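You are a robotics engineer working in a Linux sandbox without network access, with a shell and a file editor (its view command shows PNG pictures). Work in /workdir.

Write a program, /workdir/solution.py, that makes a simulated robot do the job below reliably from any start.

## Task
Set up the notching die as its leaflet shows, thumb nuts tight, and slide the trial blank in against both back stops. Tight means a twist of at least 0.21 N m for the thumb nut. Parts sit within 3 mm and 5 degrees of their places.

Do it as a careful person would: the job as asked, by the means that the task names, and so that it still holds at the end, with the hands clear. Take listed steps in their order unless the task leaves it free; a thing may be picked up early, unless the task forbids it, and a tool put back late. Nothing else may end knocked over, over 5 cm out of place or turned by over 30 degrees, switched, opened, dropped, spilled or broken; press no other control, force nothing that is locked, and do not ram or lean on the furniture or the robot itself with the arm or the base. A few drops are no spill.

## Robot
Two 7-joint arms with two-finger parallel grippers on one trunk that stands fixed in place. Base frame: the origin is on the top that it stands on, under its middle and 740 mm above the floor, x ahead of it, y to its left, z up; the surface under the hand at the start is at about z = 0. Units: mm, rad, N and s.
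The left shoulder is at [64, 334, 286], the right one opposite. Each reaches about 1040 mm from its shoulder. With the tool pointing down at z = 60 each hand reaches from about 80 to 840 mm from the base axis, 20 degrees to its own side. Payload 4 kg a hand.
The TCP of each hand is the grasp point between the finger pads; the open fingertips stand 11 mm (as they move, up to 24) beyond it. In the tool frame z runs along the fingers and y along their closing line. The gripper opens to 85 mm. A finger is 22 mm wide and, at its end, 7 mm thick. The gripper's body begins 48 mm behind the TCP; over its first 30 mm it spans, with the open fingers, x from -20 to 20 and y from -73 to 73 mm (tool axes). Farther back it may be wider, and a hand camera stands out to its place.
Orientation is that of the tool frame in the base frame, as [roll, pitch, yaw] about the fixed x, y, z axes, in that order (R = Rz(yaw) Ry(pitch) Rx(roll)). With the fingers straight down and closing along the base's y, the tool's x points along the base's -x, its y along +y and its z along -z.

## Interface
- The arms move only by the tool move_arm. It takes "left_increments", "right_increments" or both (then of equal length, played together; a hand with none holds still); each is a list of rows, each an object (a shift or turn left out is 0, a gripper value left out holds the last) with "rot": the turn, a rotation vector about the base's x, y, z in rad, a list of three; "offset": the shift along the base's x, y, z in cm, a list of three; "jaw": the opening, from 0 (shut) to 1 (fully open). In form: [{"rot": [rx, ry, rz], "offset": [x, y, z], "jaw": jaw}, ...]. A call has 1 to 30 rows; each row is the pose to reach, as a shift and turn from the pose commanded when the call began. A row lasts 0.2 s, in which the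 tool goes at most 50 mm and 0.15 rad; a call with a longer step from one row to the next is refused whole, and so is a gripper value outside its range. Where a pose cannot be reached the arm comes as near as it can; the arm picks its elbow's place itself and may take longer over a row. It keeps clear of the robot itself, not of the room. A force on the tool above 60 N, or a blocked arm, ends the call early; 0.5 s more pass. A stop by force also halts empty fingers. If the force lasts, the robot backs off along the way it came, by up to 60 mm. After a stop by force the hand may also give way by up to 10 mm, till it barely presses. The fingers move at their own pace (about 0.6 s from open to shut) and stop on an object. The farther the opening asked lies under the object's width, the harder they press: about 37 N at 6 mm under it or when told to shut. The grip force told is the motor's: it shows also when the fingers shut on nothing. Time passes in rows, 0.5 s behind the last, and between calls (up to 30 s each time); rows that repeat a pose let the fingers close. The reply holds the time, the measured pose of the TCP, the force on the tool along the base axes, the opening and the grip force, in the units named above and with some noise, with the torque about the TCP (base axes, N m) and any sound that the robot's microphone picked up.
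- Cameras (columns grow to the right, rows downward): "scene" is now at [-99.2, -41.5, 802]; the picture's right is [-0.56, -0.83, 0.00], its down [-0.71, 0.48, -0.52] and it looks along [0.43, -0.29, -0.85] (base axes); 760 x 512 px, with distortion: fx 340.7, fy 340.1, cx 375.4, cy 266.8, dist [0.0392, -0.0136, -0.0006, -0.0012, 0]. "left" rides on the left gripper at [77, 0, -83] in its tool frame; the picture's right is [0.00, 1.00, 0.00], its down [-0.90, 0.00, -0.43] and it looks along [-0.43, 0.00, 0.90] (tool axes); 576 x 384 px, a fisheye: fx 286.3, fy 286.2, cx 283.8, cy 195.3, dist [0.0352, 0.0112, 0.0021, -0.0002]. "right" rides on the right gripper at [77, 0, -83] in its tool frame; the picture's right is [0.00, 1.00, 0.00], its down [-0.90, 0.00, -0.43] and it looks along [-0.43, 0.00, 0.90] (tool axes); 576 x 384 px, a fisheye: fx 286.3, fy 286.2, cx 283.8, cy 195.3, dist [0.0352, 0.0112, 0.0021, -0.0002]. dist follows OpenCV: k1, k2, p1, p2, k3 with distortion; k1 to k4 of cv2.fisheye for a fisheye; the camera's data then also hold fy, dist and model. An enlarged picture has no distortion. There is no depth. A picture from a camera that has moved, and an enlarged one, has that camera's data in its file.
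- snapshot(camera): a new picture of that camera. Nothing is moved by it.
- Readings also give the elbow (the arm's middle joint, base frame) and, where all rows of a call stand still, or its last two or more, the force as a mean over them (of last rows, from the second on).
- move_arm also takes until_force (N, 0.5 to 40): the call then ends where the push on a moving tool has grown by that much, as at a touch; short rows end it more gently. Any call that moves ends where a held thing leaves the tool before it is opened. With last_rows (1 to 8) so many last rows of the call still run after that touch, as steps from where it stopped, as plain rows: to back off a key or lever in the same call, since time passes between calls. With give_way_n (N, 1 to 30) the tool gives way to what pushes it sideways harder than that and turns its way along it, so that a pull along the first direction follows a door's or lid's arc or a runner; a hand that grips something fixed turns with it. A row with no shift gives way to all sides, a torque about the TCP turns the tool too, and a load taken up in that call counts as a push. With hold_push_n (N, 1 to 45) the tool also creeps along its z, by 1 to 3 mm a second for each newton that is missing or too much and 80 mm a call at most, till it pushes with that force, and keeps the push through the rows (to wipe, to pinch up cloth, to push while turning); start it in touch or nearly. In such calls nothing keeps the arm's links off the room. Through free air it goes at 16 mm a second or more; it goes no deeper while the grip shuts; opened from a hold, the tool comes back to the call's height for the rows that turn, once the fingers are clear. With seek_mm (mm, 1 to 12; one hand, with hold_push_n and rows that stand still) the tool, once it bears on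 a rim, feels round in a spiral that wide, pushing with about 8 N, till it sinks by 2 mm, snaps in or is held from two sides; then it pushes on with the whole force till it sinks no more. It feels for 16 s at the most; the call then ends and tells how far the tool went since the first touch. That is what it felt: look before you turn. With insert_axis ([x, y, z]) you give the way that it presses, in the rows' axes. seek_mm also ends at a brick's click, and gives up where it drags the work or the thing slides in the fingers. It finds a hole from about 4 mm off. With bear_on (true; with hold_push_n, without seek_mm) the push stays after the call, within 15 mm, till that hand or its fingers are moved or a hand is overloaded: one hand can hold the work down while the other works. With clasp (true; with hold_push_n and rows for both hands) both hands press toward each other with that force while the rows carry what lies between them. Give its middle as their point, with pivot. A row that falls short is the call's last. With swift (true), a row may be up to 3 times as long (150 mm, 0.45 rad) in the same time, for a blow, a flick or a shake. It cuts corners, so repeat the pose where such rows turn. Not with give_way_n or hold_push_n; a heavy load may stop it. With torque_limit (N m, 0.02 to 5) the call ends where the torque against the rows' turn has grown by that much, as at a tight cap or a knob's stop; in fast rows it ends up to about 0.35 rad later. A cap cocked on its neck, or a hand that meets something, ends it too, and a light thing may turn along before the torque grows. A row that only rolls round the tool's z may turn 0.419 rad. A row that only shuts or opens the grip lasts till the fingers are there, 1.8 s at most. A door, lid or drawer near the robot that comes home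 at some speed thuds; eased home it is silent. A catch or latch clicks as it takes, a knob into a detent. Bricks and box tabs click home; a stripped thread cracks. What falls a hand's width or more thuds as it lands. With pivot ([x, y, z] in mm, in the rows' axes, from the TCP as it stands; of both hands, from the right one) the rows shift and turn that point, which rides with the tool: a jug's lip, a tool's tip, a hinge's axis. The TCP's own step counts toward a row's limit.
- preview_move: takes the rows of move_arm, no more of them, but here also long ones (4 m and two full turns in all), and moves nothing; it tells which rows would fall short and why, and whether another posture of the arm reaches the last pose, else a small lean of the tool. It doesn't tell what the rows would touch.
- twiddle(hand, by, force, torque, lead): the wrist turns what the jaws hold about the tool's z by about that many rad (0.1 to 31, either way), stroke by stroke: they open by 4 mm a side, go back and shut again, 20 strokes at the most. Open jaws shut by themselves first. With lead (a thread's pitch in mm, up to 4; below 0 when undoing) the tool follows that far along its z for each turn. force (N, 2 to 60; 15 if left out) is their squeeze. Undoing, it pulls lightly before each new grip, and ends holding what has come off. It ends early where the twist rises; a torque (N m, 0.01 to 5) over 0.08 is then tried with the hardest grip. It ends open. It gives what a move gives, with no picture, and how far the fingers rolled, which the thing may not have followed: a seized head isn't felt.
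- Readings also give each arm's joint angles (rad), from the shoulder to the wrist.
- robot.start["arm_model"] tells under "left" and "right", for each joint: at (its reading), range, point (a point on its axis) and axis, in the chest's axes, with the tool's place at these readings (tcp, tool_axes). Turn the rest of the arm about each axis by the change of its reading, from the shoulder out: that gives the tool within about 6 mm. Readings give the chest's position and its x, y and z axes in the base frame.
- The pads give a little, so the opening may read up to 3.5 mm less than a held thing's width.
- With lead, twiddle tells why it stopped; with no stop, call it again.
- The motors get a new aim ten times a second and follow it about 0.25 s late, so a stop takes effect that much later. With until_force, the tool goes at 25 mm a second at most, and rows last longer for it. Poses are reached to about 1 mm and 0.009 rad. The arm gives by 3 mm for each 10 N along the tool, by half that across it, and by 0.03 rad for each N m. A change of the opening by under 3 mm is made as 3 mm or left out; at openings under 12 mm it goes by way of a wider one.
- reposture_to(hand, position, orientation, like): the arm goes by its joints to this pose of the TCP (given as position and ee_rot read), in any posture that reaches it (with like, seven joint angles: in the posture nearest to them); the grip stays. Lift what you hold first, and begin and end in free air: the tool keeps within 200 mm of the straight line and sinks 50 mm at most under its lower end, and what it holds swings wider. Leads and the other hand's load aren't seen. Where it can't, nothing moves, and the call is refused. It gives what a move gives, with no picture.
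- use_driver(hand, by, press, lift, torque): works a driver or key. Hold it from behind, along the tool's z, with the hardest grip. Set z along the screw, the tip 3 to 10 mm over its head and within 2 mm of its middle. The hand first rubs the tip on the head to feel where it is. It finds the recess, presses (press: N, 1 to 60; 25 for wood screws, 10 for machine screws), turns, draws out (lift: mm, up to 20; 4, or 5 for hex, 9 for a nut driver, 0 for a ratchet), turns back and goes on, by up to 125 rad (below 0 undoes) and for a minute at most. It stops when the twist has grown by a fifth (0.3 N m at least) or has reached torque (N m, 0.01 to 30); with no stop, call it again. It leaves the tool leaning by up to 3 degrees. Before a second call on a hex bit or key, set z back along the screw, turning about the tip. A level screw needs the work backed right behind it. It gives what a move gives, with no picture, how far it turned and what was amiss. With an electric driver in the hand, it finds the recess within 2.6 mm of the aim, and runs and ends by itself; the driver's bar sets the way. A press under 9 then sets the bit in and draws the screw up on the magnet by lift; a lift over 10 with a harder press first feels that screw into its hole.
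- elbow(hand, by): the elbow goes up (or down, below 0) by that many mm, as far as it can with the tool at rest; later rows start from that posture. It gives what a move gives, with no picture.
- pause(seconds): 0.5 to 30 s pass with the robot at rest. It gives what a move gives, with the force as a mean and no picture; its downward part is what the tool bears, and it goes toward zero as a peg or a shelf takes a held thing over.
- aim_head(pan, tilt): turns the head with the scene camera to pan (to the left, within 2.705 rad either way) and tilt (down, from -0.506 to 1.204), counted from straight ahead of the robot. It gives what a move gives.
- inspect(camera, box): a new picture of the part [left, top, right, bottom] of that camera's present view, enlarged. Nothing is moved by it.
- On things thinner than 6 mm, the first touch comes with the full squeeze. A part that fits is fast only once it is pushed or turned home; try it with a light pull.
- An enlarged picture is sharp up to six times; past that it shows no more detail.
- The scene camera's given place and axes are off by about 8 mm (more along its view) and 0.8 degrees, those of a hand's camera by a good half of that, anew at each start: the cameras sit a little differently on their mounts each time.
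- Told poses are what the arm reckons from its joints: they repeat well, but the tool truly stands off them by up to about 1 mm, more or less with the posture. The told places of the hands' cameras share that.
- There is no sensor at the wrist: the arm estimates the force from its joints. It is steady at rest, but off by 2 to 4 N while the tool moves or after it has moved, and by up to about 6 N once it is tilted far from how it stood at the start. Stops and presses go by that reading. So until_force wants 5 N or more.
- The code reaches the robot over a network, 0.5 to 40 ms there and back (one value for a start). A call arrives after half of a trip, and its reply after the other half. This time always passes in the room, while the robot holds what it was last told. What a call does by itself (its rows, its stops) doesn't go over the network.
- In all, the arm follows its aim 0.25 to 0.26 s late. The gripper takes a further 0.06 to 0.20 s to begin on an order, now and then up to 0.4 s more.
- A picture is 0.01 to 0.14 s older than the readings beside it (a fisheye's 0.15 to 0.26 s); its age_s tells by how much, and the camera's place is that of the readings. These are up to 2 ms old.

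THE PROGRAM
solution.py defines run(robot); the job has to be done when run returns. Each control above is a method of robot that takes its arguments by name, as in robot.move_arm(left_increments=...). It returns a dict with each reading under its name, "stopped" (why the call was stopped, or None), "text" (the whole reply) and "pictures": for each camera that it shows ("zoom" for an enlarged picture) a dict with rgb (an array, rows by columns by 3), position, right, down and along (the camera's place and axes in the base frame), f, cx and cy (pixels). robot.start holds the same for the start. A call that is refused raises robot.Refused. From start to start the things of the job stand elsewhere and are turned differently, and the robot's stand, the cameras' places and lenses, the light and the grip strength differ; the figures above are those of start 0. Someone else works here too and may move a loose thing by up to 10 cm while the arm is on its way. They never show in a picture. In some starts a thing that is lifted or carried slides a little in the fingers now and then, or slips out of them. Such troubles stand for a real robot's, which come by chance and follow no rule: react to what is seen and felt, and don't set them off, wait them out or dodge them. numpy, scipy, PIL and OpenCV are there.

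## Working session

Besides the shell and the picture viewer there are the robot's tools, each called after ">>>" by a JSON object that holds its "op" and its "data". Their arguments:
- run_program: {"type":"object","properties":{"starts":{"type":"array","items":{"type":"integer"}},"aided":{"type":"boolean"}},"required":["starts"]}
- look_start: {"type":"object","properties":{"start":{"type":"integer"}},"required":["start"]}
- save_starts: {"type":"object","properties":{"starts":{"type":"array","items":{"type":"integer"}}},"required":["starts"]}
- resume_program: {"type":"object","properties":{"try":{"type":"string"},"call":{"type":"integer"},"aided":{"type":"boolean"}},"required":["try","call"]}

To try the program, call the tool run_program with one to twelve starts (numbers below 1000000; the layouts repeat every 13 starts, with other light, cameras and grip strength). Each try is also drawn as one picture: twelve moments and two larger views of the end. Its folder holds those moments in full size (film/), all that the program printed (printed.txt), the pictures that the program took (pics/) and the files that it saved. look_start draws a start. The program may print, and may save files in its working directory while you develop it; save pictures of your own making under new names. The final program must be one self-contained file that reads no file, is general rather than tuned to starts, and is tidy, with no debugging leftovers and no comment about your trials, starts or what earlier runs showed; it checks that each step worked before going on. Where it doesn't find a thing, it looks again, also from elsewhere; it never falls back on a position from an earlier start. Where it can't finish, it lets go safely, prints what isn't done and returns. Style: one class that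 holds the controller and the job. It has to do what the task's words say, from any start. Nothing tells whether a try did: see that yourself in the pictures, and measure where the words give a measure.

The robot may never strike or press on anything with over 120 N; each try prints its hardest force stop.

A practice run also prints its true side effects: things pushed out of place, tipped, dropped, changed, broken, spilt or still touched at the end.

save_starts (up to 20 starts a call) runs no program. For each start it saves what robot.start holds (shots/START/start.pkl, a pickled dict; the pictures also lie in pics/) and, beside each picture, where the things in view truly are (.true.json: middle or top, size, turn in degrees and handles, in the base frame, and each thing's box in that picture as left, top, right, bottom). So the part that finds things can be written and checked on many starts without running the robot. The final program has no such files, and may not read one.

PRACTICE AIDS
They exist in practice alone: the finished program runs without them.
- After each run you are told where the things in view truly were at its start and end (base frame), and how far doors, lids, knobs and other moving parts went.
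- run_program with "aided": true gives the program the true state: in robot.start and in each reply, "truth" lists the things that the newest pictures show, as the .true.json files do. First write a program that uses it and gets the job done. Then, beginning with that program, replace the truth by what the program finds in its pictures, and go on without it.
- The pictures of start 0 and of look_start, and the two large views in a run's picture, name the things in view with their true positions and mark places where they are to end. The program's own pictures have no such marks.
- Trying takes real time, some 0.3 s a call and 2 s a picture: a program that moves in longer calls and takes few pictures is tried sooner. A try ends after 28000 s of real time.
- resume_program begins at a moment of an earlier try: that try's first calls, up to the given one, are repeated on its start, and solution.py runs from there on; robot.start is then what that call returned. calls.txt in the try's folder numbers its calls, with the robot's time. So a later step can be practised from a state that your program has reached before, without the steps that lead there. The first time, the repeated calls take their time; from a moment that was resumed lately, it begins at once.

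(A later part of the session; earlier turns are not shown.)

```bash
cd /workdir; sed -n 1,430p dev/p3_cls.py
```

```text
# ---------------------------------------------------------------------------- controller and job

AIR = 16.0
STRIDE = np.array([1, 1, 1, 1, 1, 1, 0.5])
ROUNDS, TRIES = 24, 8
DRAG_FORCE = 28
TWIST = 0.35
PLACES = np.array([(-200, -330), (120, -330), (120, 0), (120, 330), (-200, 330), (-200, 0)])
MOUNT_ERROR = np.array([4, 4, 7, 0.007, 0.007, 0.007])

Lost = type("Lost", (RuntimeError,), {})


class DieSetter:
    """Finds the die and its parts and puts them together, with whichever arm suits each step.

    A step that did not work raises RuntimeError; Lost means that trying again will not help.
    """

    def __init__(self, robot):
        self.robot, self.readings = robot, dict(robot.start)
        chest, axes = np.array(self.readings["chest position"]), np.array(self.readings["chest axes"])
        self.shoulder = {}
        for hand in HANDS:
            foot, hinge = self.readings["arm_model"][hand]["point"][:2]
            self.shoulder[hand] = chest + np.array([foot[0], foot[1], hinge[2]]) @ axes
        self.mount = {}
        self.offset = {hand: np.zeros(3) for hand in HANDS}
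        self.refused = {hand: [] for hand in HANDS}
        self.dead_ends = {hand: [] for hand in HANDS}
        self.active = None
        self.die = None
        self.things = []
        self.mistakes = []
        self.last_seen = {}
        self.eyes = []
        self.load = None
        self.stand = None
        self.fed = False
        self.undone = [f"setting the {kind}s" for kind in STEPS] + ["tightening the nuts", "sliding the blank in"]
        self.mat = np.zeros(GRID.shape[:2], bool)
        self.stuff = np.zeros(GRID.shape[:2], bool)
        self.map_obstacles()

    # ------------------------------------------------------------------ readings and plain moves

    def command(self, control, **arguments):
        """Calls one of the robot's controls; returns why it was stopped, or None."""
        try:
            reply = getattr(self.robot, control)(**arguments)
        except self.robot.Refused as refusal:
            raise RuntimeError(f"{control} was refused: {refusal}") from None
        self.readings.update(reply)
        return reply["stopped"]

    def tool(self, hand):
        spin = Rotation.from_euler("xyz", self.readings[f"{hand}_ee_rot"]).as_rotvec()
        return shift(*(self.readings[f"{hand}_position"] + self.offset[hand])) @ turn(spin)

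    def joints(self, hand):
        return SIGNS[hand] * self.readings[f"{hand}_joint angles"]

    def opening(self, hand):
        return int(np.clip(round(self.readings[f"{hand}_opening"]), 0, OPEN))

    def carries(self, hand):
        return self.load is not None and self.load.hand == hand

    def nearer_hand(self, pose=None):
        """The hand whose arm stands nearer to a pose, by default to the die."""
        place = (self.die if pose is None else pose)[:3, 3]
        return min(HANDS, key=lambda hand: np.linalg.norm(self.shoulder[hand] - place))

    def rows(self, hand, poses, opening=None):
        start, rows = self.tool(hand), []
        for pose in poses:
            vector = difference(start, pose)
            rows.append({"offset": (vector[:3] / 10).tolist(), "rot": vector[3:].tolist()})
            if opening is not None:
                rows[-1]["jaw"] = float(opening / OPEN)
        return {f"{hand}_increments": rows}

    def follow(self, hand, poses, step=48.0, rest=0, opening=None, **options):
        """Leads the tool through poses, at most step mm a row; returns why it was stopped."""
        poses = list(poses) + [poses[-1]] * rest
        while poses:
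            path = [self.tool(hand)]
            for pose in poses:
                start, vector = path[-1], difference(path[-1], pose)
                length, angle = apart(start, pose)
                count = int(max(length / step, angle / 0.14)) + 1
                path += [advanced(start, vector * k / count) for k in range(1, count + 1)]
            stopped = self.command("move_arm", **self.rows(hand, path[1:22], opening), **options)
            if stopped:
                return stopped
            if apart(self.tool(hand), path[:22][-1])[0] > 25:
                return "the arm fell short"
            poses = path[22:]
        return None

    def move(self, hand, *poses, **options):
        """Like follow, for free air, where nothing may stop the tool.

        Rows count from the commanded pose, which lies beyond the tool's while that presses on
        something. What is left over from such a start is made up for.
        """
        stopped = self.follow(hand, poses, **options)
        if not stopped and apart(self.tool(hand), poses[-1])[0] > 2.5:
            stopped = self.follow(hand, poses[-1:], **options)
        length, angle = apart(self.tool(hand), poses[-1])
        if stopped or length > 4 or angle > 0.05:
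            raise RuntimeError(f"the {hand} hand did not get through: {stopped or 'it fell short'}")

    def reposture(self, hand, joints):
        """Goes to a posture by the joints; returns False if the robot refuses to."""
        tool = forward(self.shoulder[hand], joints)[2]
        angles = Rotation.from_matrix(tool[:3, :3]).as_euler("xyz")
        try:
            stopped = self.command("reposture_to", hand=hand, position=(tool[:3, 3] - self.offset[hand]).tolist(),
                                   orientation=angles.tolist(), like=(SIGNS[hand] * joints).tolist())
        except RuntimeError:
            return False
        if stopped:
            raise RuntimeError(f"the {hand} arm did not get through: {stopped}")
        return True

    # ------------------------------------------------------------------ keeping clear

    def map_obstacles(self):
        """Turns the bench map into distances from low clutter, bulky things and the leaflets."""
        x, middle = GRID[..., 0], 330 if self.die is None else self.die[0, 3]
        unknown = ~broad(self.mat, 26) & ~footprint(self.bodies(), 12)
        leaflets = np.logical_or.accumulate(broad(unknown & (x > middle + 110), 56), axis=0)
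        bulky = broad(unknown & (x > middle - 100), 56)
        self.barriers = [(distance_to(self.stuff) - CELL / 2, 18, 0), (distance_to(bulky), 110, 0),
                         (distance_to(leaflets) - 10, 275, 0.3)]
        fall = self.mat[:-5].mean(1) - self.mat[5:].mean(1)
        self.wall = max(middle + 340, x[(fall * (x[5:, 0] > middle + 340)).argmax(), 0])

    def bodies(self, without=None):
        """The solid bodies of the die and of all known things that are not in a hand."""
        found = [] if self.die is None else placed(SHAPES["die"].bodies, self.die)
        for thing in self.things:
            if thing is not without and not (self.load and thing is self.load.thing):
                found += placed(SHAPES[thing.kind].bodies, thing.pose)
        return found

    def surroundings(self, hand, without=None, other=None):
        """What an arm has to keep clear of. The other arm is in a given posture, holds something, or is parked."""
        mate, bodies = HANDS[hand == "left"], self.bodies(without)
        if other is None and self.carries(mate):
            other = self.joints(mate)
            bodies += placed(SHAPES[self.load.thing.kind].bodies, self.tool(mate) @ inverse(self.load.grip))
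        joints = self.parked(mate) if other is None else other
        tool = forward(self.shoulder[mate], joints)[2]
        robot = TRUNK + links(self.shoulder[mate], joints)
        robot.append((moved(tool, (20, 0, -110)), moved(tool, (0, 0, -50)), 85))
        return SimpleNamespace(bodies=bodies, robot=robot)

    def room(self, hand, joints, around, opening, load=None, floor=None):
        """The least gap that a posture leaves, less a reserve for the arm and for the robot itself.

        load holds points of a carried thing in the tool frame; floor is the height to stay above.
        """
        tool = forward(self.shoulder[hand], joints)[2]
        column, upper, fore, wrist = links(self.shoulder[hand], joints)
        local = gripper(opening).points[::1 if floor is None else 3]
        local = local if load is None else np.vstack([local, load])
        arm = np.vstack([np.linspace(start, end, 8) for start, end, _ in (fore, wrist)])
        points = np.vstack([moved(tool, local), arm])
        radii = np.r_[np.zeros(len(local)), np.full(len(arm), fore[2])]
        gaps = np.r_[np.where(local[:, 2] < -30, points[:len(local), 2] - 3, 99), arm[:, 2]]
        if floor is not None:
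            gaps = np.minimum(gaps, points[:, 2] - floor)
        gaps = np.minimum(gaps, self.wall - 10 - points[:, 0])
        for distance, height, lean in self.barriers:
            beside = distance[cells(points - lean * points[:, 2:] * X)]
            gaps = np.minimum(gaps, np.maximum(beside, points[:, 2] - height))
        low, high = points.min(0), points.max(0)
        for body in around.bodies:
            if np.linalg.norm(body.middle.clip(low, high) - body.middle) < body.reach + 75:
                gaps = np.minimum(gaps, (points @ body.planes[:, :3].T + body.planes[:, 3]).max(1))
        gaps[len(local):] -= 10
        for start, end, radius in around.robot + [column]:
            gaps = np.minimum(gaps, segment_distance(points, start, end) - radius - 12)
        own = np.r_[:len(local), len(local) + 10:len(points)]
        gaps[own] = np.minimum(gaps[own], segment_distance(points[own], *upper[:2]) - upper[2] - 12)
        return (gaps - radii).min()

    def nearest(self, hand, tool, joints):
        """The posture for a tool pose that lies nearest to a given one, or None if it is far."""
        options = postures(self.shoulder[hand], tool)
        best = min(options, key=lambda q: np.linalg.norm(q - joints), default=None)
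        return best if best is not None and abs(best - joints).max() < 1.2 else None

    def route(self, hand, start, goal, around, opening, load, effort=1500):
        """Postures that lead to a goal through free air when the joints go straight between them, or None."""
        def room(joints):
            return self.room(hand, joints, around, opening, load, floor=30)

        def free(joints):
            return (allowed(joints, 0.03) and all(abs(joints - q).max() > 0.2 for q in self.refused[hand])
                    and room(joints) >= min(air, *(gap - 2 + air * np.linalg.norm(joints - q) for q, gap in ends)))

        ends, air, hints = [(joints, room(joints)) for joints in (start, goal)], AIR, []
        for joints in (start, goal):
            lifted = joints
            for rise in (60, 140, 220, 300):
                lifted = self.nearest(hand, shift(z=rise) @ forward(self.shoulder[hand], joints)[2], lifted)
                if lifted is None:
                    break
                hints.append(lifted)
            for lean, bend in ((0.1, 1.6), (-0.3, 1.75)):
                hints += [np.r_[joints[0], lean, 0, bend, wrist] for wrist in
                          (joints[4:], *((0, np.pi - lean - bend, roll) for roll in (start[6], goal[6])))]
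        chain = shortest([start, goal] + list(filter(free, hints)), free)
        for air in (AIR, AIR / 2):
            chain = chain or explored(start, goal, hints, free, effort // 2)
        return chain

    def access(self, hand, joints, around, opening, load):
        """A cost for the way from a posture out to the parked one; infinite if none is found."""
        outside = np.r_[self.parked(hand)[:6], joints[6]]
        for cost, effort in ((0, 0), (2.5, 300)):
            if self.route(hand, joints, outside, around, opening, load, effort):
                return cost
        return np.inf

    def travel(self, hand, goal, opening=None):
        """Takes an arm to a posture through free air, once the other arm is out of the way."""
        if not self.carries(HANDS[hand == "left"]):
            self.park(HANDS[hand == "left"])
        self.go(hand, goal, opening)

    def go(self, hand, goal, opening=None):
        """Takes an arm to a posture, by another way wherever the robot refuses one."""
        mate, self.active = HANDS[hand == "left"], hand
        load = cargo(self.load.thing.kind, self.load.grip) if self.carries(hand) else None
        around = self.surroundings(hand, other=None if self.carries(mate) else self.joints(mate))
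        self.refused[hand].clear()
        for stride in (1.3, 0.5, 0.5, 0.3, 0.3):
            route = self.route(hand, self.joints(hand), goal, around, self.opening(hand), load)
            if route is None:
                break
            steps = [joints for start, end in zip(route, route[1:]) for joints in
                     np.linspace(start, end, int((abs(end - start) * STRIDE).max() / stride) + 2)[1:]]
            refused = next((joints for joints in steps if not self.reposture(hand, joints)), None)
            if refused is None or abs(self.joints(hand) - goal).max() < 0.35:
                return self.move(hand, forward(self.shoulder[hand], goal)[2], rest=1, opening=opening)
            if stride < 1 and min(abs(refused - end).max() for end in (goal, self.joints(hand))) > 0.25:
                self.refused[hand].append(refused)
        self.dead_ends[hand].append(goal)
        raise RuntimeError(f"the {hand} arm finds no free way")

    def shunned(self, hand, joints):
        """A cost for postures like those to which no way was found before."""
        return 3 * sum(abs(joints - end).max() < 0.4 for end in self.dead_ends[hand])

    def parked(self, hand):
        """The posture of an arm that is turned aside, high above the bench."""
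        side = np.sign(self.shoulder[hand][1])
        return np.array([1.65 * side, 0.08, 0, 1.64, 0, 1.42, self.joints(hand)[6].clip(-2.5, 2.5)])

    def park(self, hand):
        if abs(self.joints(hand) - self.parked(hand)).max() > 0.25:
            self.go(hand, self.parked(hand))

    # ------------------------------------------------------------------ looking

    def picture(self, camera, box):
        self.command("inspect", camera=camera, box=[int(edge) for edge in box])
        view = make_view(self.readings["pictures"]["zoom"], self.mount.get(camera, np.eye(4)))
        robot = TRUNK[:3] + [link for hand in HANDS for link in links(self.shoulder[hand], self.joints(hand))
                             [:2 if hand == camera else 4]]
        view.screens = [rod(start, end, radius + 8) for start, end, radius in robot]
        for hand in HANDS:
            if hand == camera:
                tool = view.told @ inverse(CAMERA)
                self.offset[hand] = tool[:3, 3] - self.readings[f"{hand}_position"]
            view.screens += placed(gripper(self.opening(hand)).bodies, self.tool(hand))
        return view

    def look(self, hand, point, half):
        """An enlarged picture from a hand's camera of what lies within half mm of a point."""
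        lens = self.robot.start["pictures"][hand]
        size = np.array(lens["rgb"].shape[1::-1])
        local = moved(inverse(self.tool(hand) @ CAMERA @ self.mount.get(hand, np.eye(4))), point)
        aside = np.hypot(*local[:2]) + 1e-6
        centre = (lens["cx"], lens["cy"]) + lens["f"] * np.arctan2(aside, local[2]) * local[:2] / aside
        reach = min(lens["f"] * np.arctan(half / np.linalg.norm(local)), size[1] / 2)
        centre = centre.clip(reach, size - reach)
        return self.picture(hand, np.r_[centre - reach, centre + reach])

    def look_from_afar(self, hands, point, distance, half, earlier=()):
        """Takes a hand to where it has a clear view of a point, unlike the earlier views, and looks."""
        options = []
        for hand, yaw, tilt in product(hands, YAWS, (0, 0.3, -0.3, 0.6)):
            upright = turn(Z, yaw) @ turn(Y, tilt) @ DOWN
            sight = moved(upright @ CAMERA @ turn(X, 0.2), (0, 0, distance))
            tool = shift(*(point - sight)) @ upright
            for joints in postures(self.shoulder[hand], tool, [0])[:1]:
                alike = [apart(eye, tool @ CAMERA) for eye in earlier]
                cost = (0.3 * np.linalg.norm(joints - self.joints(hand)) + strain(joints) + abs(tilt)
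                        + 2 * (hand != self.active) + self.shunned(hand, joints)
                        + sum(4 * np.exp(-(length / 400) ** 2 - (angle / 1.1) ** 2) for length, angle in alike))
                options.append((cost, hand, joints, moved(tool, CAMERA[:3, 3])))
        ring = point + np.c_[circle(0, 0, half / 2, 8), np.zeros(8)]
        robot = [rod(start, end, radius) for hand in HANDS for start, end, radius in
                 links(self.shoulder[hand], self.joints(hand))[:1]] + [rod(*part) for part in TRUNK[:3]]
        options.sort(key=lambda option: option[0] + 3 * hidden(ring, option[3], robot, 0).mean())
        for _, hand, joints, _ in options:
            if self.room(hand, joints, self.surroundings(hand), int(OPEN), floor=30) > AIR:
                self.travel(hand, joints, OPEN)
                return self.look(hand, point, half)
        raise RuntimeError("no hand can get a view of the place")

    def find_die(self):
        """Finds the die with the head's camera and makes sure of it with a hand's."""
        height, width = self.robot.start["pictures"]["scene"]["rgb"].shape[:2]
        for pan in (None, 0.0, -0.8, 0.8):
            if pan is not None:
                for hand in HANDS:
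                    self.park(hand)
                self.command("aim_head", pan=pan, tilt=1.0)
                self.command("pause", seconds=0.5)
            view = self.picture("scene", (0, 0, width, height))
            shown = ~silhouette(view, view.screens, 0)
            for pose in patches(view, "die", colours(view, shown), shown, 0.28)[:2]:
                if self.calibrate(self.nearer_hand(pose), pose):
                    return True
        raise RuntimeError("the die was not found")

    def calibrate(self, hand, rough):
        """Measures the die and how a hand's camera is mounted, from three sides."""
        earlier, views, poses = [], [], []
        for side in (0, 1, -1, 0, 1, -1):
            distance, half = (310, 240) if side else (420, 330)
            view = self.look_from_afar([hand], moved(rough, (0, 95 * side, SHOE_TOP)), distance, half, earlier)
            earlier.append(view.eye)
            shown = ~silhouette(view, view.screens, 4)
            found = patches(view, "die", colours(view, shown), shown, 0.45)
            if not found and not views:
                return False
            if found:
                pose, share = align([view], "die", found[0], (5, 5, 3, 0.01, 0.01, 0.04))
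                rough = pose if share > 0.7 or not views else rough
                if share > 0.7:
                    views.append(view)
                    poses.append(pose)
            if len(views) == 3:
                break
        if len(views) < 3:
            return False
        points = SHAPES["die"].edges[::5, :3]

        def misfit(values):
            mount, die = nudge(values[:6]), shift(*values[6:8]) @ turn(Z, values[8])
            errors = [project(view, moved(view.eye @ inverse(view.told @ mount) @ die, points))
                      - project(view, moved(pose, points)) for view, pose in zip(views, poses)]
            kept = (values[6:] - first[6:]) * (30, 30, 9000) * (self.die is not None)
            return np.r_[np.ravel(errors) * 3 / np.sqrt(len(points)), values[:6] / MOUNT_ERROR, kept]

        known = rough if self.die is None else self.die
        first = np.r_[np.zeros(6), known[:2, 3], heading(known[:3, 0])]
        fit = least_squares(misfit, first, x_scale="jac")
        self.mount[hand] = nudge(fit.x[:6])
        self.die = shift(*fit.x[6:8]) @ turn(Z, fit.x[8])
        self.last_fit = fit
        for view in views:
            view.eye = view.told @ self.mount[hand]
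            self.take_in(view)
        return True

    def take_in(self, view):
        """Brings the list of loose things and the bench map up to date with a picture."""
        fixed = placed(SHAPES["die"].bodies, self.die)
        for thing in self.things:
            if not thing.loose:
                fixed += placed(SHAPES[thing.kind].bodies, thing.pose)
        shown = ~silhouette(view, view.screens, 4) & ~silhouette(view, fixed, 2)
        if shown.mean() < 0.05:
            return
        layers = colours(view, shown)
        seen = overhead(view, shown, 0) > 0.99
        green = seen & (overhead(view, layers["mat"], 0) > 0.5)
        mat = broad(green, 10)
        for thing in [thing for thing in self.things if thing.loose]:
            form = SHAPES[thing.kind]
            if mat[cells(moved(thing.pose, 0.4 * form.middle + 0.6 * form.edges[:, :3]))].mean() > 0.85:
                self.forget(thing)
        for kind, pose, match in sightings(view, layers, shown, fixed):
            self.note(kind, pose, match, apart(view.eye, pose)[0])
        for thing in self.loose("stop"):
            if seen[cells(thing.pose[:3, 3])] and hollow(view, centre("stop", thing.pose)):
                self.dismiss(thing)
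        explained = overhead(view, silhouette(view, self.bodies(), 5), 0) > 0
        self.mat |= mat
        self.stuff |= broad(seen & ~green & ~explained, 6)
        self.stuff &= ~self.mat & ~footprint(self.bodies(), 4)
        self.map_obstacles()

    def knows(self, thing):
        return any(thing is other for other in self.things)

    def forget(self, thing):
        self.things = [other for other in self.things if other is not thing]
        self.last_seen[thing.kind] = thing.pose[:2, 3]

    def dismiss(self, thing):
        """Strikes off something that was taken for a part by mistake."""
        self.things = [other for other in self.things if other is not thing]
        self.mistakes.append((thing.kind, thing.pose))

    def note(self, kind, pose, match, distance):
        """Lists a sighted thing, unless something at its place was seen better before."""
        doubt = distance / match ** 2
        if abs(pose[1, 3] - self.die[1, 3]) > 620:
            return
        rivals = [thing for thing in self.things if thing.loose and overlap(thing.kind, thing.pose, kind, pose)]
        if any(overlap(*mistake, kind, pose) for mistake in self.mistakes if distance > 300):
            return
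        for thing in rivals:
            unmoved = np.linalg.norm(centre(thing.kind, thing.pose) - centre(kind, pose)) < 12
            if thing.doubt < doubt and (unmoved or thing.kind != kind):
                return
        same = next((thing for thing in rivals if thing.kind == kind), None)
        for thing in rivals:
            if thing is not same:
```

```bash
cd /workdir; sed -n 431,835p dev/p3_cls.py
```

```text
                self.forget(thing)
        if same is None:
            self.things.append(SimpleNamespace(kind=kind, pose=pose, doubt=doubt, match=match, loose=True, failed=[]))
            return
        reversed_ = kind in ("gauge", "blank") and pose[:3, 0] @ same.pose[:3, 0] < 0
        same.pose, same.doubt, same.match = pose @ turn(Z, np.pi * reversed_), doubt, match

    def survey(self, places, distance, until=None):
        """Looks at places on the bench from new sides, stopping once a kind of thing is seen."""
        for x, y in places:
            view = self.look_from_afar(list(self.mount), np.array([x, y, 0]), distance, 300, () if until is None else self.eyes)
            self.eyes.append(view.eye)
            self.take_in(view)
            if self.loose(until):
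                return

    def loose(self, kind):
        """The loose things of a kind, the surest first."""
        return sorted((thing for thing in self.things if thing.loose and thing.kind == kind),
                      key=lambda thing: -thing.match)

    def find(self, kind):
        """The loose things of a kind; if none is known, looks round its last place and then all over."""
        if not self.loose(kind) and kind in self.last_seen:
            self.survey(3 * [self.last_seen.pop(kind)], 340, kind)
        for places, distance in ((PLACES, 400), (0.6 * PLACES, 330), (1.4 * PLACES, 400), (PLACES[::-1] * 0.8, 330)):
            if not self.loose(kind):
                self.survey(self.die[:2, 3] + places, distance, kind)
            if not self.loose(kind):
                self.mistakes.clear()
        if not self.loose(kind):
            raise Lost(f"no {kind} was found")
        return self.loose(kind)

    def free_bench(self, thing):
        """The distance of each cell of the bench map from all that is neither bare mat nor that thing."""
        own = footprint(placed(SHAPES[thing.kind].bodies, thing.pose), 14) & ~self.stuff
        gaps = ~broad(~(self.mat | own), 8)
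        return distance_to(~gaps | self.stuff | footprint(self.bodies(thing), 0))

    def free_spots(self, thing):
        """Poses in which a thing could rest on the bench near where it is, with room all round."""
        room = self.free_bench(thing) > SHAPES[thing.kind].size.max() / 2 + 35
        room &= (GRID[..., 0] > 230) & (abs(GRID[..., 1] - self.die[1, 3]) < 420)
        away, spots = np.linalg.norm(GRID - thing.pose[:2, 3], axis=2), []
        lying = thing.kind == "stop" and (thing.pose[2, 2] < 0.7 or self.load is not None)
        while room.any() and len(spots) < 12:
            spot = GRID[room][away[room].argmin()]
            spots += [shift(*spot) @ turn(Z, yaw) @ (LYING if lying else np.eye(4)) for yaw in YAWS[::3]]
            room &= np.linalg.norm(GRID - spot, axis=2) > 90
        return spots

    # ------------------------------------------------------------------ planning

    def way(self, hand, stations, around):
        """Cost and first posture of a short way through stations (tool pose, opening, load), or None."""
        for last in postures(self.shoulder[hand], stations[-1][0])[:3]:
            joints, least, effort = last, np.inf, strain(last)
            for tool, opening, load in reversed(stations):
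                joints = self.nearest(hand, tool, joints)
                least = -1 if joints is None else min(least, self.room(hand, joints, around, opening, load))
                if least < 0.8:
                    break
            else:
                cost = (effort + strain(joints)) / 3 + 2 * max(0, 1 - least / 9) + self.shunned(hand, joints)
                return SimpleNamespace(cost=cost, joints=joints, last=last, gap=least)
        return None

    def plan_put(self, hand, kind, grip, width, seats, around):
        """The best way to set a held thing on one of the seats, or None."""
        best = None
        for (index, seat), yaw in product(enumerate(seats), ALIKE[kind]):
            seat = seat @ turn(Z, yaw)
            tool = seating(kind, seat, grip, width)
            if tool[2, 3] - (seat @ grip)[2, 3] > (7 if kind == "stop" else 1.5) or tool[2, 2] > -0.5:
                continue
            rise = FREE_ABOVE[kind] + 6 - seat[2, 3] if seat[2, 3] > 20 else 20
            opening = int(width + 8)
            stations = [(shift(z=rise + 45) @ tool, opening, cargo(kind, grip)),
                        (shift(z=rise) @ tool, opening, None), (shift(z=rise / 2) @ tool, opening, None),
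                        (tool, opening, None)]
            way = self.way(hand, stations, around)
            if way:
                way.cost += np.arccos(-tool[2, 2].clip(-1, 1)) ** 2 + 0.1 * abs(way.joints[6])
                if best is None or way.cost < best.cost:
                    best = SimpleNamespace(**vars(way), index=index, seat=seat, rise=rise)
        return best

    def ways_out(self, thing, tool):
        """Paths, each with its cost, on which a tool can take a thing up; the empty tool comes the same way.

        A thing that lies by the shoe may first have to be drawn out sideways.
        """
        form = SHAPES[thing.kind]
        outline = moved(inverse(self.die) @ thing.pose, form.edges[:, :3])
        beside = (abs(outline[:, :2]) < (120, 175)).all(1).any()
        rise = 20 + (30 * beside if thing.pose[2, 3] < 20 else max(0, STUD_TOP - 14 - thing.pose[2, 3]))
        outward = tool[:2, 0] / np.linalg.norm(tool[:2, 0])
        outward *= np.sign(outward @ (thing.pose - self.die)[:2, 3])
        for length in (0, 14, 30, 55) if beside and thing.pose[2, 3] < 20 else (0,):
            drawn = shift(*(length * outward), 0.8 * (length > 0)) @ tool
            lifted = shift(z=rise) @ drawn
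            yield length / 60, [tool, drawn, lifted, lifted @ shift(z=-85)]

    def plan_pick(self, thing, seats):
        """The best way to take a thing so that it can be set on one of the seats, or None."""
        best, kind, puts = None, thing.kind, {}
        around = {hand: self.surroundings(hand, thing) for hand in HANDS}
        for (cost, grip, width), hand in product(grasps(kind, thing.pose), HANDS):
            tool, load, ways = thing.pose @ grip, cargo(kind, grip), []
            cost += 1.2 * (hand != self.active) + 1.2 * (hand not in self.mount)
            cost += 3 * sum(sum(np.divide(apart(tool, failed), (15, 0.3))) < 1 for failed in thing.failed)
            limit, shut = best.cost if best else np.inf, (tool, int(width), None)
            if cost >= limit or not self.way(hand, [(tool, int(width + 8), None), shut], around[hand]):
                continue
            for (effort, path), (extra, spare) in product(self.ways_out(thing, tool), ((0, 18), (0.7, 8))):
                if cost + effort + extra >= min([limit] + [way.cost for way in ways]):
                    continue
                (_, drawn, lifted, hover), opening = path, int(width + spare)
                aloft = [hover, lifted @ shift(z=-40), lifted @ shift(z=-15), lifted, (lifted + drawn) / 2]
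                way = self.way(hand, [(pose, opening, load) for pose in aloft]
                               + [(drawn, opening, None), (tool, opening, None), shut], around[hand])
                if way:
                    way.cost += cost + effort + extra + 3 * max(0, 1 - way.gap / 4)
                    ways.append(SimpleNamespace(**vars(way), thing=thing, hand=hand, grip=grip, width=width,
                                                opening=opening, path=path))
            way = min(ways, key=lambda way: way.cost, default=None)
            if way is None or way.cost >= limit:
                continue
            key = hand, *(inverse(grip)[:, 2:] if kind in ROUND else grip).round(2).flat
            if key not in puts:
                puts[key] = self.plan_put(hand, kind, grip, width, seats, around[hand])
            way.cost += (puts[key].cost if puts[key] else np.inf) + 0.08 * abs(way.joints - self.joints(hand)).max()
            best = way if way.cost < limit else best
        return best

    # ------------------------------------------------------------------ taking and setting down

    def set_jaws(self, hand, opening):
        self.follow(hand, [self.tool(hand)], opening=opening)

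    def holding(self, load=None):
        hand, width = (load or self.load).hand, (load or self.load).width
        opening, force = self.readings[f"{hand}_opening"], self.readings[f"{hand}_grasp_force"]
        return max(0.35, width - 4.5) < opening < width + 2.5 and force > 10

    def pick(self, plan):
        """Takes a thing as planned. Returns False, with nothing touched, if it lies otherwise."""
        thing, hand, kind = plan.thing, plan.hand, plan.thing.kind
        if hand not in self.mount:
            self.mount[hand] = np.eye(4)
            self.calibrate(hand, self.die)
            return False
        self.travel(hand, plan.joints, plan.opening)
        planned, half = thing.pose, SHAPES[kind].size.max() / 2
        views = [self.look(hand, centre(kind, thing.pose), half + 85)]
        self.take_in(views[0])
        if not self.knows(thing):
            return False
        upright = kind in ROUND and thing.pose[2, 2] > 0.7
        spread = (2, 2, 2.5 if kind == "stop" else 0.5, 0, 0, 0 if upright else 3 / half)
        for near in (False, True):
            tool, drawn, lifted, hover = thing.pose @ inverse(planned) @ plan.path
            if near:
                self.move(hand, lifted @ shift(z=-20), rest=2)
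                views.append(self.look(hand, centre(kind, thing.pose), half + 20))
            pose, share = align(views, kind, thing.pose, spread, self.bodies(thing))
            if share < 0.55:
                self.move(hand, hover)
                self.dismiss(thing)
                return False
            thing.pose = pose
            length, angle = misplaced(kind, pose, planned)
            if not near and (length > np.clip(plan.gap - 1.5, 1.2, 3) or angle > 0.06):
                return False
        tool, drawn, lifted, hover = thing.pose @ inverse(planned) @ plan.path
        thing.failed.append(tool)
        self.move(hand, lifted)
        stopped = self.follow(hand, [drawn, tool], step=3.5, rest=1, until_force=9)
        self.load = SimpleNamespace(thing=thing, hand=hand, width=plan.width, grip=plan.grip)
        if not stopped or apart(self.tool(hand), tool)[0] < 1.5:
            self.set_jaws(hand, 0)
        if not self.holding():
            self.load = None
            self.set_jaws(hand, plan.opening)
            self.move(hand, shift(*drawn[:2, 3] - self.tool(hand)[:2, 3]) @ self.tool(hand), lifted, hover, step=15)
            raise RuntimeError(f"the {kind} was not gripped")
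        self.load.grip = inverse(thing.pose) @ self.tool(hand)
        stopped = self.follow(hand, [drawn, lifted], step=5, until_force=25)
        if stopped and self.holding():
            self.follow(hand, [drawn], step=5, until_force=12)
            self.let_go(70)
            raise RuntimeError(f"the {kind} is caught under something")
        self.mat |= footprint(placed(SHAPES[kind].bodies, thing.pose), 0) & ~self.stuff
        self.move(hand, hover, step=25)
        return True

    def set_aside(self, spots):
        """Sets the load down on the bench, at one of some spots."""
        load, hand = self.load, self.load.hand
        plan = self.plan_put(hand, load.thing.kind, load.grip, load.width, spots, self.surroundings(hand))
        if plan is None:
            raise RuntimeError(f"there is no place to set the {load.thing.kind} down")
        self.travel(hand, plan.joints)
        tool = seating(load.thing.kind, plan.seat, load.grip, load.width)
        self.move(hand, shift(z=plan.rise) @ tool, step=20)
        self.follow(hand, [shift(z=-1) @ tool], step=3, rest=1, until_force=8)
        self.let_go(60)

    def slides(self, thing):
        """Paths of one or two legs on which a thing can slide over free bench, the shortest first."""
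        edge = moved(thing.pose, SHAPES[thing.kind].edges[:, :3])
        blocked = (self.free_bench(thing) < 5) & ~footprint(placed(SHAPES[thing.kind].bodies, thing.pose), 4)

        def reach(start, direction, lengths):
            steps = np.arange(0, lengths[-1] + 5, 4.0)
            hits = blocked[cells(edge + start + steps[:, None, None] * direction)].any(0)
            return [start + length * direction for length in lengths if not hits[steps < length + 4].any()]

        directions = np.c_[circle(0, 0, 1, 24), np.zeros(24)]
        corners = [end for direction in directions[::2] for end in reach(0, direction, (22, 44))]
        paths = [[end] for direction in directions for end in reach(0, direction, (12, 22, 34, 50, 75, 110, 160, 220))]
        paths += [[corner, end] for corner, direction in product(corners, directions)
                  for end in reach(corner, direction, (60, 110, 170, 230))]
        return sorted(((np.linalg.norm(np.diff([0 * X] + path, axis=0), axis=1).sum() / 90 + 0.3 * len(path), path)
                       for path in paths), key=lambda slide: slide[0])

    def plan_drag(self, thing):
        """The best way to slide a thing, with the fingertips on its top, to where it can be pinched."""
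        kind, around, presses, best = thing.kind, {hand: self.surroundings(hand, thing) for hand in HANDS}, [], None
        for (cost, tool, opening), hand in product(pressings(kind, thing.pose), HANDS):
            stations = [(shift(z=20) @ tool @ shift(z=-80), opening, None), (shift(z=12) @ tool, opening, None),
                        (tool, opening, None)]
            way = len(presses) < 40 and self.way(hand, stations, around[hand])
            if way:
                presses.append((cost + way.cost + 1.2 * (hand not in self.mount), hand, stations, way.joints))
        presses = sorted(presses, key=lambda press: press[0])[:12]
        pinching = {}
        for cost, path in self.slides(thing) if presses else ():
            if best and cost + presses[0][0] > best.cost:
                break
            goal = tuple((path[-1] / 6).round())
            if goal not in pinching:
                pinching[goal] = self.pinching_cost(kind, shift(*path[-1]) @ thing.pose, around)
            for effort, hand, stations, joints in presses:
                total = cost + effort + pinching[goal]
                if total >= (best.cost if best else np.inf):
                    break
                (hover, opening, _), _, (tool, _, _) = stations
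                points = [point for a, b in zip([0 * X] + path, path) for point in np.linspace(a, b, 6)[1:]]
                along = [(shift(*point) @ tool, opening, None) for point in points]
                if self.way(hand, stations + along + [(shift(*path[-1]) @ hover, opening, None)], around[hand]):
                    best = SimpleNamespace(cost=total, hand=hand, joints=joints, tool=tool, opening=opening, path=path)
        return best

    def pinching_cost(self, kind, pose, around):
        """How hard it would be to take a thing if it lay in some pose."""
        for tilt, hand in product(TILTS[[0, 3, 4]], sorted(HANDS, key=lambda hand: hand not in self.mount)):
            for cost, grip, width in grasps(kind, pose, [tilt])[:2]:
                way = self.way(hand, [(shift(z=rise) @ pose @ grip, int(width + 18), cargo(kind, grip) if rise else None)
                                      for rise in (100, 20, 0)], around[hand])
                if way:
                    return 2 * cost + 1.5 * way.cost + 1.2 * (hand not in self.mount)
        return np.inf

    def drag(self, thing, plan):
        hand, planned = plan.hand, thing.pose
        self.travel(hand, plan.joints, plan.opening)
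        hover = self.tool(hand)
        self.take_in(self.look(hand, centre(thing.kind, planned), 160))
        if not self.knows(thing) or misplaced(thing.kind, thing.pose, planned)[0] > 6:
            return
        self.move(hand, shift(z=12) @ plan.tool, step=20)
        stopped = self.follow(hand, [shift(z=-6) @ plan.tool], step=3, until_force=6)
        start = self.tool(hand)
        if stopped:
            self.follow(hand, 6 * [start] + [shift(*point) @ start for point in plan.path], rest=1,
                        step=3 + np.linalg.norm(plan.path[-1]) / 50, hold_push_n=DRAG_FORCE, insert_axis=[0, 0, -1])
        slid = shift(*(self.tool(hand) - start)[:2, 3])
        self.follow(hand, [shift(z=15) @ self.tool(hand)], step=5)
        thing.pose, thing.doubt = slid @ planned, np.inf
        self.move(hand, slid @ hover, step=20, rest=2)
        self.take_in(self.look(hand, centre(thing.kind, thing.pose), 160))

    def bring_out(self, thing):
        """Looks closer at a thing that cannot be taken for its seat and, if that is all, moves it."""
        if thing.doubt > 330:
            self.survey(2 * [thing.pose[:2, 3]], 260, "")
            thing.doubt = min(thing.doubt, 330)
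            return
        spots = self.free_spots(thing)
        plan = self.plan_pick(thing, spots)
        if plan:
            return self.pick(plan) and self.set_aside(spots)
        plan = (thing.kind != "stop" or thing.pose[2, 2] < 0.7) and self.plan_drag(thing)
        if plan:
            return self.drag(thing, plan)
        self.dismiss(thing)
        raise RuntimeError(f"the {thing.kind} cannot be reached")

    def let_go(self, rise):
        """Opens the fingers, notes where that leaves the load, and lifts the hand away."""
        load, self.load = self.load, None
        load.thing.pose, load.thing.doubt = self.tool(load.hand) @ inverse(load.grip), np.inf
        self.set_jaws(load.hand, min(load.width + 9, OPEN))
        self.move(load.hand, shift(z=rise) @ self.tool(load.hand), step=15, rest=2)

    def see_load(self, view):
        """Measures how the load sits between the fingers."""
        load = self.load
        tool = self.tool(load.hand)
        pads = tool @ shift(z=fingertip(load.width) - 6)
        for scale in (1, 4):
            spread = (1.5 * scale, 0.5, 1.5 * scale, 0.008, 0.03 * scale, 0.008)
            pose, share = align([view], load.thing.kind, tool @ inverse(load.grip), spread, frame=pads)
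            if share > 0.55:
                load.grip = inverse(pose) @ tool
                return pose
        raise RuntimeError(f"the {load.thing.kind} is not seen in the fingers")

    def see_die(self, view, screens=()):
        """The die's pose as one picture has it, so that the camera's errors cancel out."""
        screens = self.bodies()[len(SHAPES["die"].bodies):] + list(screens)
        die, share = align([view], "die", self.die, (1, 1, 1, 0, 0, 0.004), screens)
        return die if share > 0.6 else self.die

    def line_up(self, seat, heights):
        """Holds the load over a seat on the die, measuring both in one picture; returns the seat as seen."""
        load, kind = self.load, self.load.thing.kind
        local = inverse(self.die) @ seat
        for number, rise in enumerate(heights + 3 * heights[-1:]):
            self.move(load.hand, shift(z=rise) @ seat @ load.grip, step=20, rest=2)
            view = self.look(load.hand, moved(seat, (0, 0, rise - 10)), max(SHAPES[kind].size[0] / 2 + 25, 75))
            held = self.see_load(view)
            seat = self.see_die(view, placed(SHAPES[kind].bodies, held)) @ local
            length, angle = misplaced(kind, held, shift(0, 0, held[2, 3] - seat[2, 3]) @ seat)
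            if number >= len(heights) - 1 and length < 0.6 and angle < 0.02:
                break
        return seat

    def put(self, seats):
        """Sets the load on one of the seats and checks it there; returns that seat's number."""
        load, kind, hand = self.load, self.load.thing.kind, self.load.hand
        plan = self.plan_put(hand, kind, load.grip, load.width, seats, self.surroundings(hand))
        if plan is None:
            raise RuntimeError(f"the {kind} cannot be set down as it is held")
        self.travel(hand, plan.joints)
        heights = [plan.rise + 35, plan.rise]
        for attempt in range(3):
            seat = self.line_up(plan.seat, heights[attempt > 0:])
            tool = seating(kind, seat, load.grip, load.width)
            self.follow(hand, [shift(z=-0.8) @ tool], step=2.5, rest=1, until_force=10 + 3 * attempt)
            if attempt and self.tool(hand)[2, 3] > tool[2, 3] + 2.5:
                self.follow(hand, [self.tool(hand)], rest=2, hold_push_n=12, seek_mm=3, insert_axis=[0, 0, -1])
            if self.holding() and self.tool(hand)[2, 3] < tool[2, 3] + 2.5:
                break
            self.move(hand, shift(z=tool[2, 3] + plan.rise - self.tool(hand)[2, 3]) @ self.tool(hand), step=6)
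        else:
            raise RuntimeError(f"the {kind} does not go onto its seat")
        self.let_go(plan.rise + 25)
        self.check_seat(load.thing, hand, plan.seat)
        return plan.index

    def check_seat(self, thing, hand, seat):
        """Makes sure from a picture that a thing sits on its seat."""
        kind, half = thing.kind, SHAPES[thing.kind].size.max() / 2
        view = self.look(hand, centre(kind, seat), max(half + 30, 75))
        die = self.see_die(view)
        spread = (1, 1, 1.5, 0.015, 0.015, 0 if kind in ROUND else 1.5 / half)
        pose, share = align([view], kind, die @ inverse(self.die) @ seat, spread, self.bodies(thing))
        thing.pose = self.die @ inverse(die) @ pose
        length, angle = misplaced(kind, thing.pose, seat)
        if share < 0.5 or length > 2.5 or angle > 0.05:
            raise RuntimeError(f"the {kind} does not sit on its seat")
        thing.loose = False

    def tighten(self, nut):
        """Turns a thumb nut down until its twist rises, and checks that it has come down."""
        hand, width = self.active, SHAPES["nut"].size[1]
        around = self.surroundings(hand, nut)
        for _ in range(3):
            spot = shift(*nut.pose[:2, 3], max(nut.pose[2, 3], STRIPPER_TOP + 3) + 3 + fingertip(width))
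            tool = spot @ turn(Z, heading(spot[:3, 3] - self.shoulder[hand])) @ DOWN
            way = self.way(hand, [(shift(z=60) @ tool, 44, None), (tool, 44, None)], around)
            if way is None:
                raise RuntimeError("the nut cannot be reached from above")
            self.travel(hand, way.joints, 44)
            nut.pose = align([self.look(hand, centre("nut", nut.pose), 50)], "nut", nut.pose,
                             (1, 1, 0.5, 0, 0, 0), around.bodies)[0]
            tool[:2, 3] = nut.pose[:2, 3]
            self.move(hand, shift(z=25) @ tool)
            self.follow(hand, [tool], step=4, until_force=10)
            tight = False
            for _ in range(6):
                stopped = self.command("twiddle", hand=hand, by=31, force=15, torque=TWIST, lead=1.25)
                tight = "twist" in (stopped or "")
                if stopped:
                    break
            self.move(hand, shift(z=60) @ self.tool(hand), step=15, rest=2)
            view = self.look(hand, centre("nut", nut.pose), 50)
            down = shift(*nut.pose[:2, 3], STRIPPER_TOP + 2)
            nut.pose, share = align([view], "nut", down, (0.4, 0.4, 3, 0, 0, 0), around.bodies)
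            if tight and share > 0.5 and nut.pose[2, 3] < STRIPPER_TOP + 3.5:
                return True
        raise RuntimeError("the nut does not come tight")
```

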